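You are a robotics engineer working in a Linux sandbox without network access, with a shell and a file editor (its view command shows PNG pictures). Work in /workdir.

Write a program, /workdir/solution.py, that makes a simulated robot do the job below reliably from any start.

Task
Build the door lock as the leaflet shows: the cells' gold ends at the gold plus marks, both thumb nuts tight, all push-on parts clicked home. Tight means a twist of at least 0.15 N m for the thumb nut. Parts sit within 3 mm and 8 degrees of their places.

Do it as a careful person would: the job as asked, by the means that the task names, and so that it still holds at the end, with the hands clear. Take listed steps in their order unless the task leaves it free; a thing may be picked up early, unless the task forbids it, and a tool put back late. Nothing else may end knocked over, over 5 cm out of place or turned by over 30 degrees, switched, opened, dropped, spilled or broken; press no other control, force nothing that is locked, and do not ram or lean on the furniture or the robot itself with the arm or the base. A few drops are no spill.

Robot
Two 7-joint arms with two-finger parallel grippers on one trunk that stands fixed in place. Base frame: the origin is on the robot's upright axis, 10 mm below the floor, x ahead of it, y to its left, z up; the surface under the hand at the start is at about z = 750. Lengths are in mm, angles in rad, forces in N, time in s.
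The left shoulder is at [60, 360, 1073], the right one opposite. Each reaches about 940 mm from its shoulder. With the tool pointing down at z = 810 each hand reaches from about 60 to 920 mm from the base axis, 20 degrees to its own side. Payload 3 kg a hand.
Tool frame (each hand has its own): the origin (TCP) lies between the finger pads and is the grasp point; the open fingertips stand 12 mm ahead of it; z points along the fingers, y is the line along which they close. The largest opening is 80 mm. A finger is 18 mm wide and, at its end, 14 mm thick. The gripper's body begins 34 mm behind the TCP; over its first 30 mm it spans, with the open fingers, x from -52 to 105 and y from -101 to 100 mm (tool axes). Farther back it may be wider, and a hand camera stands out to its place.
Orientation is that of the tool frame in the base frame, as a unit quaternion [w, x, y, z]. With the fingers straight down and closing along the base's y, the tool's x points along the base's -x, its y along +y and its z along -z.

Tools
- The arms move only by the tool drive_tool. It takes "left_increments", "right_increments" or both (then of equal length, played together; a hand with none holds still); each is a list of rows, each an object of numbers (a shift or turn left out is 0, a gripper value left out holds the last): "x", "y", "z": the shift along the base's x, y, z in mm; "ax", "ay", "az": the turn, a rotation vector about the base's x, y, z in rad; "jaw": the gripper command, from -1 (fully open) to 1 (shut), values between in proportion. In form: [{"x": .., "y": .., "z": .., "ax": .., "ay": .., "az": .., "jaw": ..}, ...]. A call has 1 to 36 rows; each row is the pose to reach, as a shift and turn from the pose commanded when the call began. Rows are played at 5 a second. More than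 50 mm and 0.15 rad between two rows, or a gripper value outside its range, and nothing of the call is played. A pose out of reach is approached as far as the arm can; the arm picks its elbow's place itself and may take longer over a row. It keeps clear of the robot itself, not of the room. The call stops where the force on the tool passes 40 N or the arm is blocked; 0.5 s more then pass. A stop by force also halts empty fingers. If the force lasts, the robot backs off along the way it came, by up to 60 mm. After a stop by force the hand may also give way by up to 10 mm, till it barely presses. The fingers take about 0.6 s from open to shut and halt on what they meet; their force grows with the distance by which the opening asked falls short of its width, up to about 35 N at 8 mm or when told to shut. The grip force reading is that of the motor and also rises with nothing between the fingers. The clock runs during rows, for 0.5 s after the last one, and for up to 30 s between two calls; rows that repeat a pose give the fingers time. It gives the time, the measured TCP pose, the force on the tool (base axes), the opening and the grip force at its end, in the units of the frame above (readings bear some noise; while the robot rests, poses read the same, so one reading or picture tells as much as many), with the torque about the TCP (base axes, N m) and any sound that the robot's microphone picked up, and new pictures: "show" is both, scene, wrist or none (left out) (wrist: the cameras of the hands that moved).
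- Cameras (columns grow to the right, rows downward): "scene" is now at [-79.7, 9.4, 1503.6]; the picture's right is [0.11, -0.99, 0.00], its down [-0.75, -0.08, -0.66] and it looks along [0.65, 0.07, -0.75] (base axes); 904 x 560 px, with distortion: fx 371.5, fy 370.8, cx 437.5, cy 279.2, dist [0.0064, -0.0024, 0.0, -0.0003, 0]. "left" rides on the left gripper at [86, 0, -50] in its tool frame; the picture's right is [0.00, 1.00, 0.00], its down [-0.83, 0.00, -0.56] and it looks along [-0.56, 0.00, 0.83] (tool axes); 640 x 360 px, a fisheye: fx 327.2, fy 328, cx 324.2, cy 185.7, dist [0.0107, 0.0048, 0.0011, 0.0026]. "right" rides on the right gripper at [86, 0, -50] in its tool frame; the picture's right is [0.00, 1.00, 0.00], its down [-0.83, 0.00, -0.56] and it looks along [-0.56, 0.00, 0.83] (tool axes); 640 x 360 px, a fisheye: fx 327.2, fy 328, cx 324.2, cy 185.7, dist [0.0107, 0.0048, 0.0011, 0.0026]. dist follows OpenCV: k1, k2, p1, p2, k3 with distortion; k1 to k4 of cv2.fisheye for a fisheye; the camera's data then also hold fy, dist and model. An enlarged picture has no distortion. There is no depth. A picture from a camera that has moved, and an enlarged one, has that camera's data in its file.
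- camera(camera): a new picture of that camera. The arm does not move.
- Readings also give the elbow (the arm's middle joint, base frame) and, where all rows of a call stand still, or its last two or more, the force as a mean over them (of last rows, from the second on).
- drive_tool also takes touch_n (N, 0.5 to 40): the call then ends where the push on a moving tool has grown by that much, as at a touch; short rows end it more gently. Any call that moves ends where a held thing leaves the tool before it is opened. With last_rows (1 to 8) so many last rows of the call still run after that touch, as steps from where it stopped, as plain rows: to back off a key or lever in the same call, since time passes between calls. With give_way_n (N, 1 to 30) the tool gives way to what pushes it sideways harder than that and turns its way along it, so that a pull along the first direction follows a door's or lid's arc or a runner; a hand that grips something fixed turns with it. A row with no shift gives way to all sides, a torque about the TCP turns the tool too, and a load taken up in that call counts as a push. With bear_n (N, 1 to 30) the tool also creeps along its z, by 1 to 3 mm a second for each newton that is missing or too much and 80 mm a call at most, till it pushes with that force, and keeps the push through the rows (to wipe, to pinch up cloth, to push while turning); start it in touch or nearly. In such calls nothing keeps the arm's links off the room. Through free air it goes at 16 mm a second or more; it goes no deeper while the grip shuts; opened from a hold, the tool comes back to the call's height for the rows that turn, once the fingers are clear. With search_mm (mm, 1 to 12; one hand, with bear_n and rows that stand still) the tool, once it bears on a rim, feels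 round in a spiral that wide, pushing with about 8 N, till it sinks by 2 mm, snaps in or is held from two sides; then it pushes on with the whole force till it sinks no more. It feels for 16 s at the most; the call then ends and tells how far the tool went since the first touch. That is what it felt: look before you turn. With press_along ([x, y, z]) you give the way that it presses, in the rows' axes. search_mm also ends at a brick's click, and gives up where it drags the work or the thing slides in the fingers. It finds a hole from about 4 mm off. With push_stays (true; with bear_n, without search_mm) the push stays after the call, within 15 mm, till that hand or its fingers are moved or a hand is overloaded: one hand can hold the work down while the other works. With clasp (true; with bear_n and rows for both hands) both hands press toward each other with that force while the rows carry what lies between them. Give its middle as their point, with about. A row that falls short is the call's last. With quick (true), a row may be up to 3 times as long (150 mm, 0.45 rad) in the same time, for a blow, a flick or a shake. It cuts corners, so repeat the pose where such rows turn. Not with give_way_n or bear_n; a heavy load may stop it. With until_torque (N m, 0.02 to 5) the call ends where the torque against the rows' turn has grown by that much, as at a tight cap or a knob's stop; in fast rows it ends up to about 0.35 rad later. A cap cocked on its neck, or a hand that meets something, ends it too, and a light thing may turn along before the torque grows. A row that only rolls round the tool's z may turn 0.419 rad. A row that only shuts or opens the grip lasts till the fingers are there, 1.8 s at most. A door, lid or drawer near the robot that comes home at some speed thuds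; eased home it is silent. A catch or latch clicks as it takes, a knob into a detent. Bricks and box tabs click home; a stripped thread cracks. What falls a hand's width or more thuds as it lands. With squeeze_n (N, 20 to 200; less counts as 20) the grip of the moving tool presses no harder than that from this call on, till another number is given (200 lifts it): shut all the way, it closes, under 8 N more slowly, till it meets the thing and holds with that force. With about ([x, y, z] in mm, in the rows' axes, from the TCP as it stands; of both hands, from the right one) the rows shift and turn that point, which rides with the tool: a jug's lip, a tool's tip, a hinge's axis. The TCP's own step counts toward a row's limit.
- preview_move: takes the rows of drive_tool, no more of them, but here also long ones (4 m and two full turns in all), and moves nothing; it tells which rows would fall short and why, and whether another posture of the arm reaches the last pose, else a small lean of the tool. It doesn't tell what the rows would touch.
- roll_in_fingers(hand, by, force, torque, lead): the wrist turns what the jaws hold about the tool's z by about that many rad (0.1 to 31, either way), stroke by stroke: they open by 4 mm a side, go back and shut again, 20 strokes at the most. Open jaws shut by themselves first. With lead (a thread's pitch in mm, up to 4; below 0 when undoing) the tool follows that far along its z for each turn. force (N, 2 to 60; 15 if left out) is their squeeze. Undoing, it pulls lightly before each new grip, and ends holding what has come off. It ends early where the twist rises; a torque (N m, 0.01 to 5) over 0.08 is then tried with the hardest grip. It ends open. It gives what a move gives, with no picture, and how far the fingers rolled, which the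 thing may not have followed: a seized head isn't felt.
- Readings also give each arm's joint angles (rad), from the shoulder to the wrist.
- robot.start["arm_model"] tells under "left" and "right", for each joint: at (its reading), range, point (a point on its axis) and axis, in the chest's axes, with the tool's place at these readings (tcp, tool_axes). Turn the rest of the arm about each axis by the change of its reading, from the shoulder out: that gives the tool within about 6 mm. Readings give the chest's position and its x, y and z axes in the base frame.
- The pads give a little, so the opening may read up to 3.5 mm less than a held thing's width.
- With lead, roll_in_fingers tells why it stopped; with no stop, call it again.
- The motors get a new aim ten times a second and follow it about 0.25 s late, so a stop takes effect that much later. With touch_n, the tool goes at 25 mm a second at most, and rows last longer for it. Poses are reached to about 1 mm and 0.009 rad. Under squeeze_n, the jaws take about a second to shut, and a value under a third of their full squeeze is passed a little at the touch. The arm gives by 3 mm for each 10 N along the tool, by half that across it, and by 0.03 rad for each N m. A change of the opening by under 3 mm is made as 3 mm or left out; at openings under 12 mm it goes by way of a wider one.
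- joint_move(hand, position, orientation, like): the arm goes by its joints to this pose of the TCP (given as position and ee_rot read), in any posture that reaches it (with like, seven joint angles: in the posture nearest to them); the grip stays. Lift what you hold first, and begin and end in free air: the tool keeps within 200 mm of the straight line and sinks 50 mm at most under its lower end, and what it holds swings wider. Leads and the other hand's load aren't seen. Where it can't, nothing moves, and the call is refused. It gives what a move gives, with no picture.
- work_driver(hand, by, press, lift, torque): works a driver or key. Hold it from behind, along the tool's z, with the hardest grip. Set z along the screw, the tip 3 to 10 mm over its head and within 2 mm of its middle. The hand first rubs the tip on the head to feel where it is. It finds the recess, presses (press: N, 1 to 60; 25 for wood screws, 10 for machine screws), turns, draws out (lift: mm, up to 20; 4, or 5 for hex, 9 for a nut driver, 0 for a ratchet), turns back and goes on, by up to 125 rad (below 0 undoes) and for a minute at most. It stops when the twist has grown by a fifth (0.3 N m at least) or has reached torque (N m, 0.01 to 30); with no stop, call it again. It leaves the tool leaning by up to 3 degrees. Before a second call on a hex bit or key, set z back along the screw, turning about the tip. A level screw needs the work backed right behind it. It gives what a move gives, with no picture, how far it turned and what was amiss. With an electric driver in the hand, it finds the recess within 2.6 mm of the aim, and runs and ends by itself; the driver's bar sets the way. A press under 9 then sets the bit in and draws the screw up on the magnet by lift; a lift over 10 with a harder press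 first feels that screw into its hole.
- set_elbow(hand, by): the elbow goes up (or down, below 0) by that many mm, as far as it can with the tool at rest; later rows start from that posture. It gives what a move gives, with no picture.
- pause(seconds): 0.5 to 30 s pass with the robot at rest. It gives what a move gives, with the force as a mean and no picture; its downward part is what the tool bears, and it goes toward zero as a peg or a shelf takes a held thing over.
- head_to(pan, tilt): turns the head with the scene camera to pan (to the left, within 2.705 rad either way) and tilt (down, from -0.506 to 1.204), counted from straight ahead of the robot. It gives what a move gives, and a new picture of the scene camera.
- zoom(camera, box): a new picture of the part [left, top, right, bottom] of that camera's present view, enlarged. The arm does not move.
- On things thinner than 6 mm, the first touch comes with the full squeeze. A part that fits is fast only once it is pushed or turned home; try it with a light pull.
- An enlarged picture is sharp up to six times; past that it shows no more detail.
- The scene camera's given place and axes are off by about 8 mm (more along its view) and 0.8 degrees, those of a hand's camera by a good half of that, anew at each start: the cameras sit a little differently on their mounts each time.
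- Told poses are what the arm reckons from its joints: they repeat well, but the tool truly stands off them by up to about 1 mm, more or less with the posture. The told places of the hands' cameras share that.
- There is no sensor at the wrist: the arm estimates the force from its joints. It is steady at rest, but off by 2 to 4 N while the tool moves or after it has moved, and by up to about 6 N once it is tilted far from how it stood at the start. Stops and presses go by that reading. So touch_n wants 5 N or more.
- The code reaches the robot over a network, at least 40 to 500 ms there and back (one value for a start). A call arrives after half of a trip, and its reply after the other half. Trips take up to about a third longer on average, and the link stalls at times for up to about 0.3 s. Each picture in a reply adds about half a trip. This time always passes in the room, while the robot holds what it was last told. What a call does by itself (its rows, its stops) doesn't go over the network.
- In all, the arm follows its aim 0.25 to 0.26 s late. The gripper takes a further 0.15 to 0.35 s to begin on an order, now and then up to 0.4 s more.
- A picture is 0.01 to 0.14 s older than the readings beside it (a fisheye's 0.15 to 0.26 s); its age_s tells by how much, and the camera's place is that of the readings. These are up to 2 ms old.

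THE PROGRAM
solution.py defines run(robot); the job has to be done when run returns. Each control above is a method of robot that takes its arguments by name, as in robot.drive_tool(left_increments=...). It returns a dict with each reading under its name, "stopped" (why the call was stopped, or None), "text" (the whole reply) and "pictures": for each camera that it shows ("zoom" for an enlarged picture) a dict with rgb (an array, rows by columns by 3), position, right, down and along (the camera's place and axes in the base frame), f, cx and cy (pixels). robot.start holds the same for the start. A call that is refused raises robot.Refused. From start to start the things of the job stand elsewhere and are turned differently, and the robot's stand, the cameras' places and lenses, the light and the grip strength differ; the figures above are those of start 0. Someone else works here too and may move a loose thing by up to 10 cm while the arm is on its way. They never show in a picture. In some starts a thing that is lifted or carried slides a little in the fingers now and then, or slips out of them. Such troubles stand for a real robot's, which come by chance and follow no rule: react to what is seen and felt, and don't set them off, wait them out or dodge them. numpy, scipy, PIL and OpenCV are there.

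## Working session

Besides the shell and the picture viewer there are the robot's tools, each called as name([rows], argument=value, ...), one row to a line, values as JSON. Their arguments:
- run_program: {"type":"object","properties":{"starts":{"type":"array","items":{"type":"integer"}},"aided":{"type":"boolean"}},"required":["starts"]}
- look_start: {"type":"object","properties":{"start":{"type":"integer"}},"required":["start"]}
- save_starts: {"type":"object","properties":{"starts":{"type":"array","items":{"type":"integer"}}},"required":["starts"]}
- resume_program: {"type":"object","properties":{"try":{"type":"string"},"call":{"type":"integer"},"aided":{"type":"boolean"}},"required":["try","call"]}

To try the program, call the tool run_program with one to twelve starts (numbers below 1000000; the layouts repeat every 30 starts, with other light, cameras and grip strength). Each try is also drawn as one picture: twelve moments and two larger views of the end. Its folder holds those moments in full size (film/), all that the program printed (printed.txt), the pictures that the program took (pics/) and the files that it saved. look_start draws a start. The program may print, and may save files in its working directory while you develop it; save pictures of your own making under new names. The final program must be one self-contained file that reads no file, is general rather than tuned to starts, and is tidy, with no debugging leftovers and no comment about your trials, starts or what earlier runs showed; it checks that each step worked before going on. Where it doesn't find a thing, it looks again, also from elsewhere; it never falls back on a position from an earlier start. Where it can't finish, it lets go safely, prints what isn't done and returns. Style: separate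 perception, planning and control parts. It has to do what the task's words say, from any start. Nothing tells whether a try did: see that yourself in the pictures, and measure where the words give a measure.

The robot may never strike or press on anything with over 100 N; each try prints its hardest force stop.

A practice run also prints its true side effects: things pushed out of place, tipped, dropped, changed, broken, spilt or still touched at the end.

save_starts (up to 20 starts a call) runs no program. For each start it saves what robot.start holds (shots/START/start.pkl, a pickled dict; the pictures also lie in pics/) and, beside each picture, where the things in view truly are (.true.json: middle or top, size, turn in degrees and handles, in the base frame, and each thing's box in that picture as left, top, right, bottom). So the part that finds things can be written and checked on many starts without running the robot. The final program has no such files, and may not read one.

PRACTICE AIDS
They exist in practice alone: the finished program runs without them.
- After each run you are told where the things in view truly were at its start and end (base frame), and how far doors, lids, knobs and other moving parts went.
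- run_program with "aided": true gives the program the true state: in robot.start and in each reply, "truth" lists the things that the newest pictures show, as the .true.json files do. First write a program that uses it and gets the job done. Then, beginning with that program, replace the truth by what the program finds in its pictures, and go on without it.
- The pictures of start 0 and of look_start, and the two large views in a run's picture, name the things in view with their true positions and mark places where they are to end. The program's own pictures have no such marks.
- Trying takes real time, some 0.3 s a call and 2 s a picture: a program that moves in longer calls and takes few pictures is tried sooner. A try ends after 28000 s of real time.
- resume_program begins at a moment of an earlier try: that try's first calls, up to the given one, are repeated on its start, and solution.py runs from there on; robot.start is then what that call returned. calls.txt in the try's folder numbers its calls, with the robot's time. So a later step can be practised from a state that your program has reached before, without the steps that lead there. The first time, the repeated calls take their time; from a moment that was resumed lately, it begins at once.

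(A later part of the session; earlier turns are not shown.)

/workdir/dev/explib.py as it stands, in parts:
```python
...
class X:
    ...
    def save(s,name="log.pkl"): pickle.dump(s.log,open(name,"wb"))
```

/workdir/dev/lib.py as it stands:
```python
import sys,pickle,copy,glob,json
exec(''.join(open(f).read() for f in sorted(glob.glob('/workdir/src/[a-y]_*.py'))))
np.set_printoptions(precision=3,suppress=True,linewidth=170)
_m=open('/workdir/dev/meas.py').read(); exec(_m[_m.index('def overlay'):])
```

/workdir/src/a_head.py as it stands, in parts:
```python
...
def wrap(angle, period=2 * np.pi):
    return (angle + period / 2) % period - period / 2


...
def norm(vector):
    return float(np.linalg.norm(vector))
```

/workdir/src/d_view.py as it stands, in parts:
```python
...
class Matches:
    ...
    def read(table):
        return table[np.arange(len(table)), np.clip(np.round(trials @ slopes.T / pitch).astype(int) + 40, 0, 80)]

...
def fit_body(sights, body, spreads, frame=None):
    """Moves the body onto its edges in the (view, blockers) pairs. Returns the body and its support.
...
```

View /tmp/a.png

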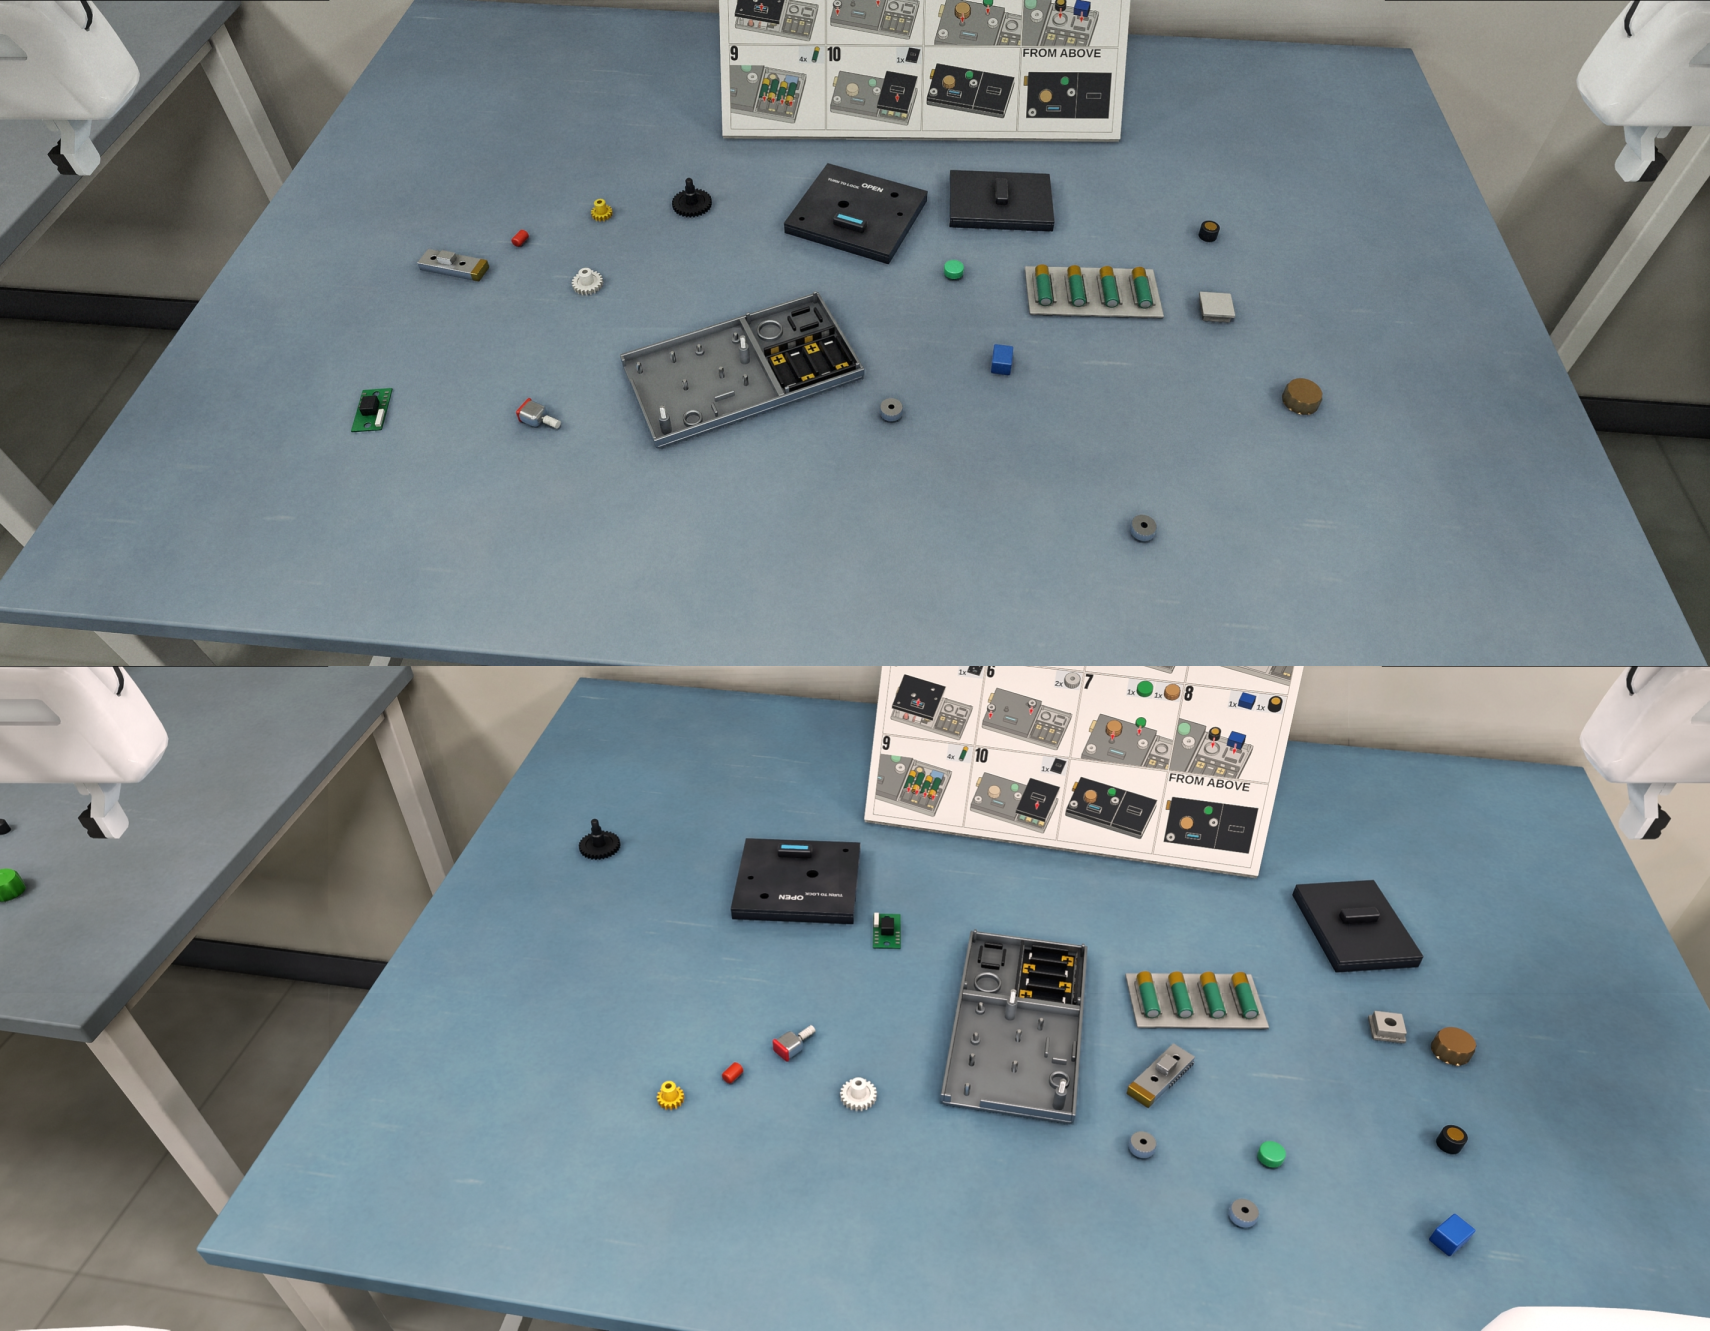

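```bash
cd /workdir
cat > /tmp/v.py <<'E'
exec(open('/workdir/dev/lib.py').read())
import collections
R=collections.defaultdict(list); TL=collections.defaultdict(set)
for s in range(30):
    seen=[]
    for f in glob.glob(f'/workdir/shots/{s}/pics/*.true.json'):
        for t in json.load(open(f))['things']:
            if (t['name'],t['centre']) in seen: continue
            seen.append((t['name'],t['centre']))
            c=np.array(t['centre'][:2]); sh=min(([60,360],[60,-360]),key=lambda p:norm(c-p)); d=norm(c-sh); az=np.degrees(np.arctan2(*(c-sh)[::-1]))
            R[t['name']].append((round(d),s,round(wrap(t['yaw']-az,180)))); TL[t['name']].add(t['tilt'])
for k,v in R.items(): print(k,len(v),sorted(TL[k])[-3:],'min',min(v)[0],[x for x in sorted(v)[::-1] if x[0]>770][:8])
ims=[]
for s in range(10):
    D=pickle.load(open(f'/workdir/runs/023_start{s}/data.pkl','rb'))
    ims+=[l['pic']['rgb'] for l in D['looks'] if l['tag']=='sensor' and s not in (0,1,3,8)]
save(ims,4,size=400)
E
python /tmp/v.py
```

```text
door lock case 30 [0] min 490 [(838, 10, -43), (823, 21, 86), (779, 5, -28)]
steel deadbolt 30 [0] min 341 [(841, 9, -41), (825, 17, -76), (811, 15, 82), (802, 23, 18)]
black spindle gear 30 [0] min 290 [(857, 2, -31), (819, 17, 33), (818, 13, 90), (817, 27, -59), (816, 4, -4), (808, 12, -7), (800, 26, 81), (783, 16, -11)]
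white drive gear 30 [0] min 456 [(867, 14, -38), (845, 12, 90), (842, 3, 80), (820, 25, -53), (809, 8, -75), (804, 1, -73), (797, 9, -39), (786, 16, 13)]
yellow worm gear 30 [0] min 417 [(845, 8, 83), (818, 19, 34), (786, 9, -27), (774, 2, 82), (771, 5, 80)]
green circuit board 30 [0] min 471 [(856, 14, -88), (782, 29, 58)]
gear cover 30 [0] min 431 [(880, 14, -18), (874, 10, -44), (838, 20, 23), (836, 24, 42), (823, 18, 37), (813, 1, 27), (812, 0, -88), (801, 25, 20)]
penlight cell 120 [9, 10, 11] min 538 []
small motor 30 [0] min 345 [(824, 28, 55), (799, 5, -13)]
red heat sensor 30 [90] min 369 [(804, 8, -79), (783, 23, -58), (779, 1, 68)]
thumb nut 60 [0] min 337 [(816, 6, -35)]
bronze knob 30 [0] min 482 [(877, 3, -28), (833, 24, 26), (786, 9, -49)]
```

View /tmp/a.png

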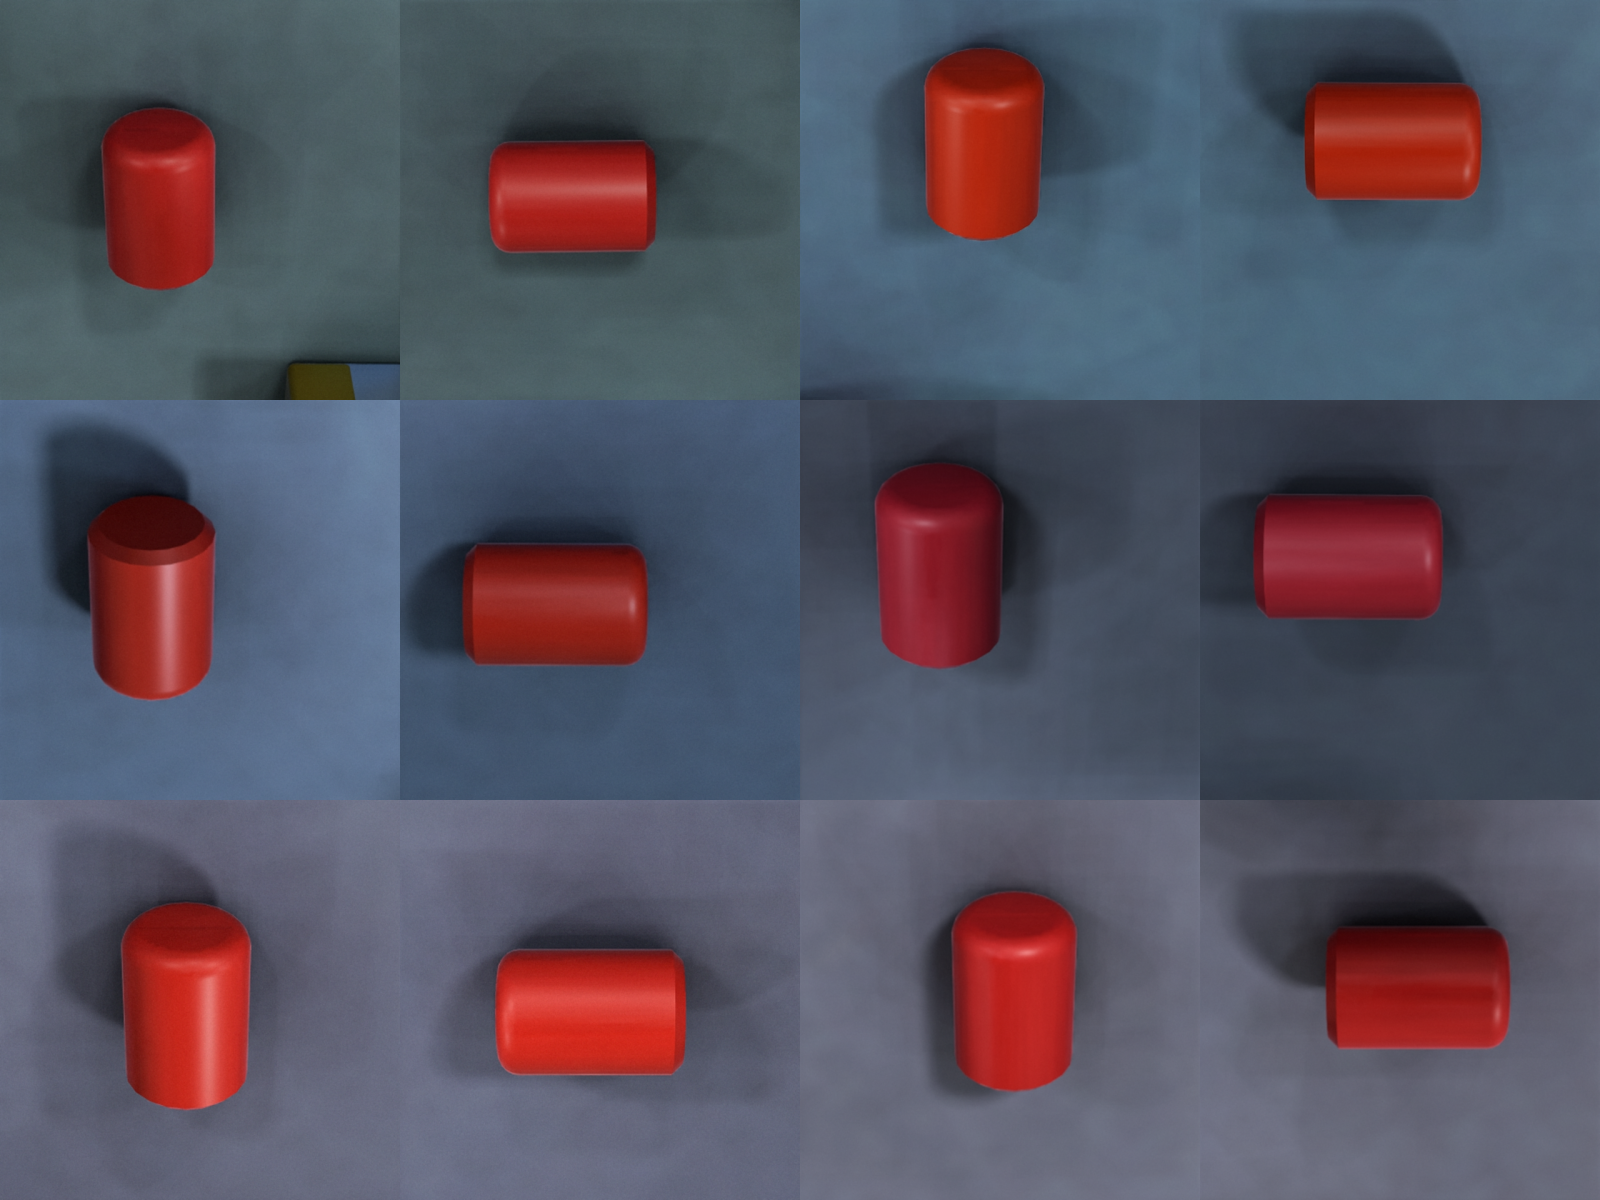

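```bash
cd /workdir && cp -r src /tmp/src_old && grep -h "held change\|touch err\|SEATED" runs/01[1-9]*/printed.txt runs/020*/printed.txt | cut -c1-130 | head -70; grep -ho "place(w,[^)]*)[^)]*)" dev/e[6-9].py dev/e1[0-3].py | sort -u; grep -h "stopped\|heard" runs/01[1-9]*/printed.txt | cut -c1-200 | sed 's/[0-9.]\+/N/g' | sort | uniq -c | sort -rn | head
```

```text
 held change [ 0.05 -0.49  0.1 ] [ 6.06 -4.07 -8.04] 0.91
 touch err [ 0.47  0.45  0.49 -0.74 -3.57  6.13]
 SEATED board [-11.8   36.91   7.89] vs (-12, 36, 7.6) [ 0.01 -0.02  0.  ] 0.86
 held change [ 0.03  0.22 -0.  ] [-2.38 -6.53  9.95] 0.9
 touch err [-0.3   0.28  0.06 -2.44  1.29  3.03]
 SEATED bolt [-74.01  36.71   4.32] vs (-75, 36, 4.2) [ 0.   -0.01  0.  ] 0.99
 held change [-0.2   0.11 -0.04] [-6.74  2.66  9.44] 0.93
 touch err [-0.26  0.23  0.    0.74  0.05 -1.81]
 SEATED yellow [ -3.82 -20.47   4.22] vs (-3.55, -20.5, 4.2) [ 0.   -0.01  2.48] 0.88
 held change [-0.   -0.45 -0.23] [10.93  3.67 -4.01] 0.9
 touch err [ 0.17 -0.07  0.12  3.27  3.    0.12]
 SEATED white [-21.76  -2.21   4.23] vs (-21.5, -2, 4.2) [ 0.   -0.   -0.03] 0.87
 held change [ 0.04  0.23 -0.01] [-1.76 -2.79 -2.76] 0.81
 touch err [ 0.06  0.14 -0.3   0.54  2.39 -0.09]
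 SEATED black [-57.73  -1.75   4.4 ] vs (-58, -2, 4.2) [0.   0.   1.83] 0.81
 held change [-0.02 -0.02 -0.  ] [ 0.18  0.18 -0.55] 0.0
 held change [0.08 0.   0.01] [-0.   0.5  0. ] 0.21
 touch err [-0.52 -0.44 -1.27  3.24  1.07  0.79]
 SEATED sensor [-63.55 -42.47   4.35] vs (-64.1, -42.2, 4.2) [-0.   -0.    0.03] 0.47
 held change [ 0.46 -0.1  -0.04] [0.87 7.41 3.08] 0.92
 touch err [ 0.76 -0.4   1.27 -3.65 -0.77  3.  ]
 SEATED motor [-27.75 -41.05   4.2 ] vs (-28, -40.75, 4.2) [-0.    0.   -0.07] 0.59
 held change [-0.06 -0.26 -0.  ] [2.89 1.17 0.5 ] 0.64
 held change [-0.07  0.21  0.07] [-3.13  0.86 -0.11] 0.93
 touch err [ 0.17 -0.02  5.29  5.25  1.09 -0.  ]
 SEATED sensor [-63.95 -43.6    4.06] vs (-64.1, -42.2, 4.2) [0.   0.   0.05] 0.57
 held change [-0.43 -1.11  0.32] [-1.75  0.45  0.13] 0.88
 touch err [-0.03 -0.53  0.57  2.83 -3.71 -2.74]
 SEATED cover [-41.65   0.31  14.27] vs (-42.5, 0, 13.5) [ 0. -0. -0.] 0.9
 held change [-0.23 -0.08 -0.18] [ 0.44 -7.87  0.11] 0.99
 touch err [ 0.54 -0.35  5.86 -0.32 -0.44  5.95]
 held change [-0.83 -0.13 -0.21] [  1.51 -19.34   0.42] 0.91
 touch err [ 1.11  0.4   1.47 -0.46  4.33  0.87]
 SEATED button [-10.95  35.62  26.01] vs (-12, 36, 24.9) [0.01 0.   1.71] 0.98
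 held change [ 0.31 -0.69 -0.1 ] [ 4.38  6.71 -0.89] 1.0
 touch err [ 0.54  0.15  4.    5.16 -1.86  2.2 ]
 SEATED knob [-57.86  -1.73  30.51] vs (-58, -2, 28.2) [-0.01  0.01  1.99] 0.99
 held change [ 1.68 -0.14  0.34] [ 1.38 15.49 -2.44] 0.86
 touch err [ 1.11  0.58  3.73 -1.83  1.68 -0.74]
 SEATED relay [80.59 31.86  5.16] vs (80.1, 33, 4.2) [-0.02 -0.01  3.13] 0.72
 held change [-0.41 -0.1  -0.22] [ 0.64 -4.3   0.67] 0.88
 touch err [ 0.14  0.74  0.55  0.44 -2.66 -1.26]
 SEATED buzzer [42.36 32.82  4.2 ] vs (41.9, 32.6, 4.2) [-0.02 -0.    3.01] 0.85
 SEATED relay [81.94 32.65  5.68] vs (80.1, 33, 4.2) [ 0.1   0.   -3.12] 0.87
 held change [-2.44  0.7   0.  ] [ -3.59 -10.69  -1.25] 0.98
 touch err [ 0.47  0.47  6.99 -3.3  -3.25  0.32]
 SEATED cell0 [ 37.84 -21.21   5.57] vs (36, -22, 4.2) [-0.01 -0.01  1.56] 0.63
 SEATED cell0 [ 37.94 -22.24   4.35] vs (36, -22, 4.2) [-0.01 -0.01  1.54] 0.76
 held change [-0.24  0.29 -0.08] [-1.99 -1.43 -0.26] 1.0
 touch err [ 0.34  0.55  5.09 -5.39 -4.38 -1.15]
 SEATED cell1 [ 53.56 -21.5    4.23] vs (54, -22, 4.2) [-0.    0.   -1.59] 0.69
 SEATED cell1 [ 51.27 -21.77   6.85] vs (54, -22, 4.2) [ 0.   -0.   -1.57] 0.68
 held change [ 0.41  0.42 -0.11] [-1.2   2.26 -2.  ] 0.98
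 touch err [ 0.95  0.23  6.36 -3.45 -1.13  6.53]
 SEATED cell2 [ 71.3  -20.98   5.94] vs (72, -22, 4.2) [-0.    0.    1.58] 0.74
 SEATED cell2 [ 72.61 -22.03   4.18] vs (72, -22, 4.2) [ 0.01 -0.    1.56] 0.92
 held change [0.91 0.48 0.3 ] [-5.57  3.85  0.01] 0.77
 touch err [-0.11 -0.03  8.37 -0.81 -4.27 -0.75]
 SEATED cell3 [ 89.88 -21.95   8.66] vs (90, -22, 4.2) [-0.   -0.01 -1.58] 1.0
 SEATED cell3 [ 89.22 -21.71   4.74] vs (90, -22, 4.2) [ 0.   -0.   -1.58] 0.81
 held change [ 0.44  0.04 -0.23] [-0.51  2.38 -5.32] 0.95
 touch err [ 0.23  0.22  1.8  -6.7  -1.47  0.66]
 SEATED batcover [63.1  -0.49 14.11] vs (63, 0, 13.5) [ 0.   -0.    3.14] 0.95
place(w,L,'black',k,h,tyaw=np.radians(90),force=0)
place(w,L,'sensor',k,h,tyaw=np.radians(10),above=7)
place(w,L,'white',k,h,tyaw=np.radians(-15),force=0)
     13    # N drive_tool stopped in row N (left hand): the force on the tool changed by as much as was asked; the commanded pose now lies on the row's line, as far along as the tool got
      4    # N drive_tool heard: snap
      2 ['stopped', 'text', 'clock', 'chest position', 'chest axes', 'head pan, tilt', 'fingers rolled', 'strokes', 'pictures'] None
      1 ['stopped', 'text', 'clock', 'chest position', 'chest axes', 'head pan, tilt', 'fingers rolled', 'strokes', 'pictures'] the twist at the wrist rose to the torque asked for
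      1    # N roll_in_fingers fingers rolled: N | strokes: N | stopped: the twist at the wrist rose to the torque asked for
```

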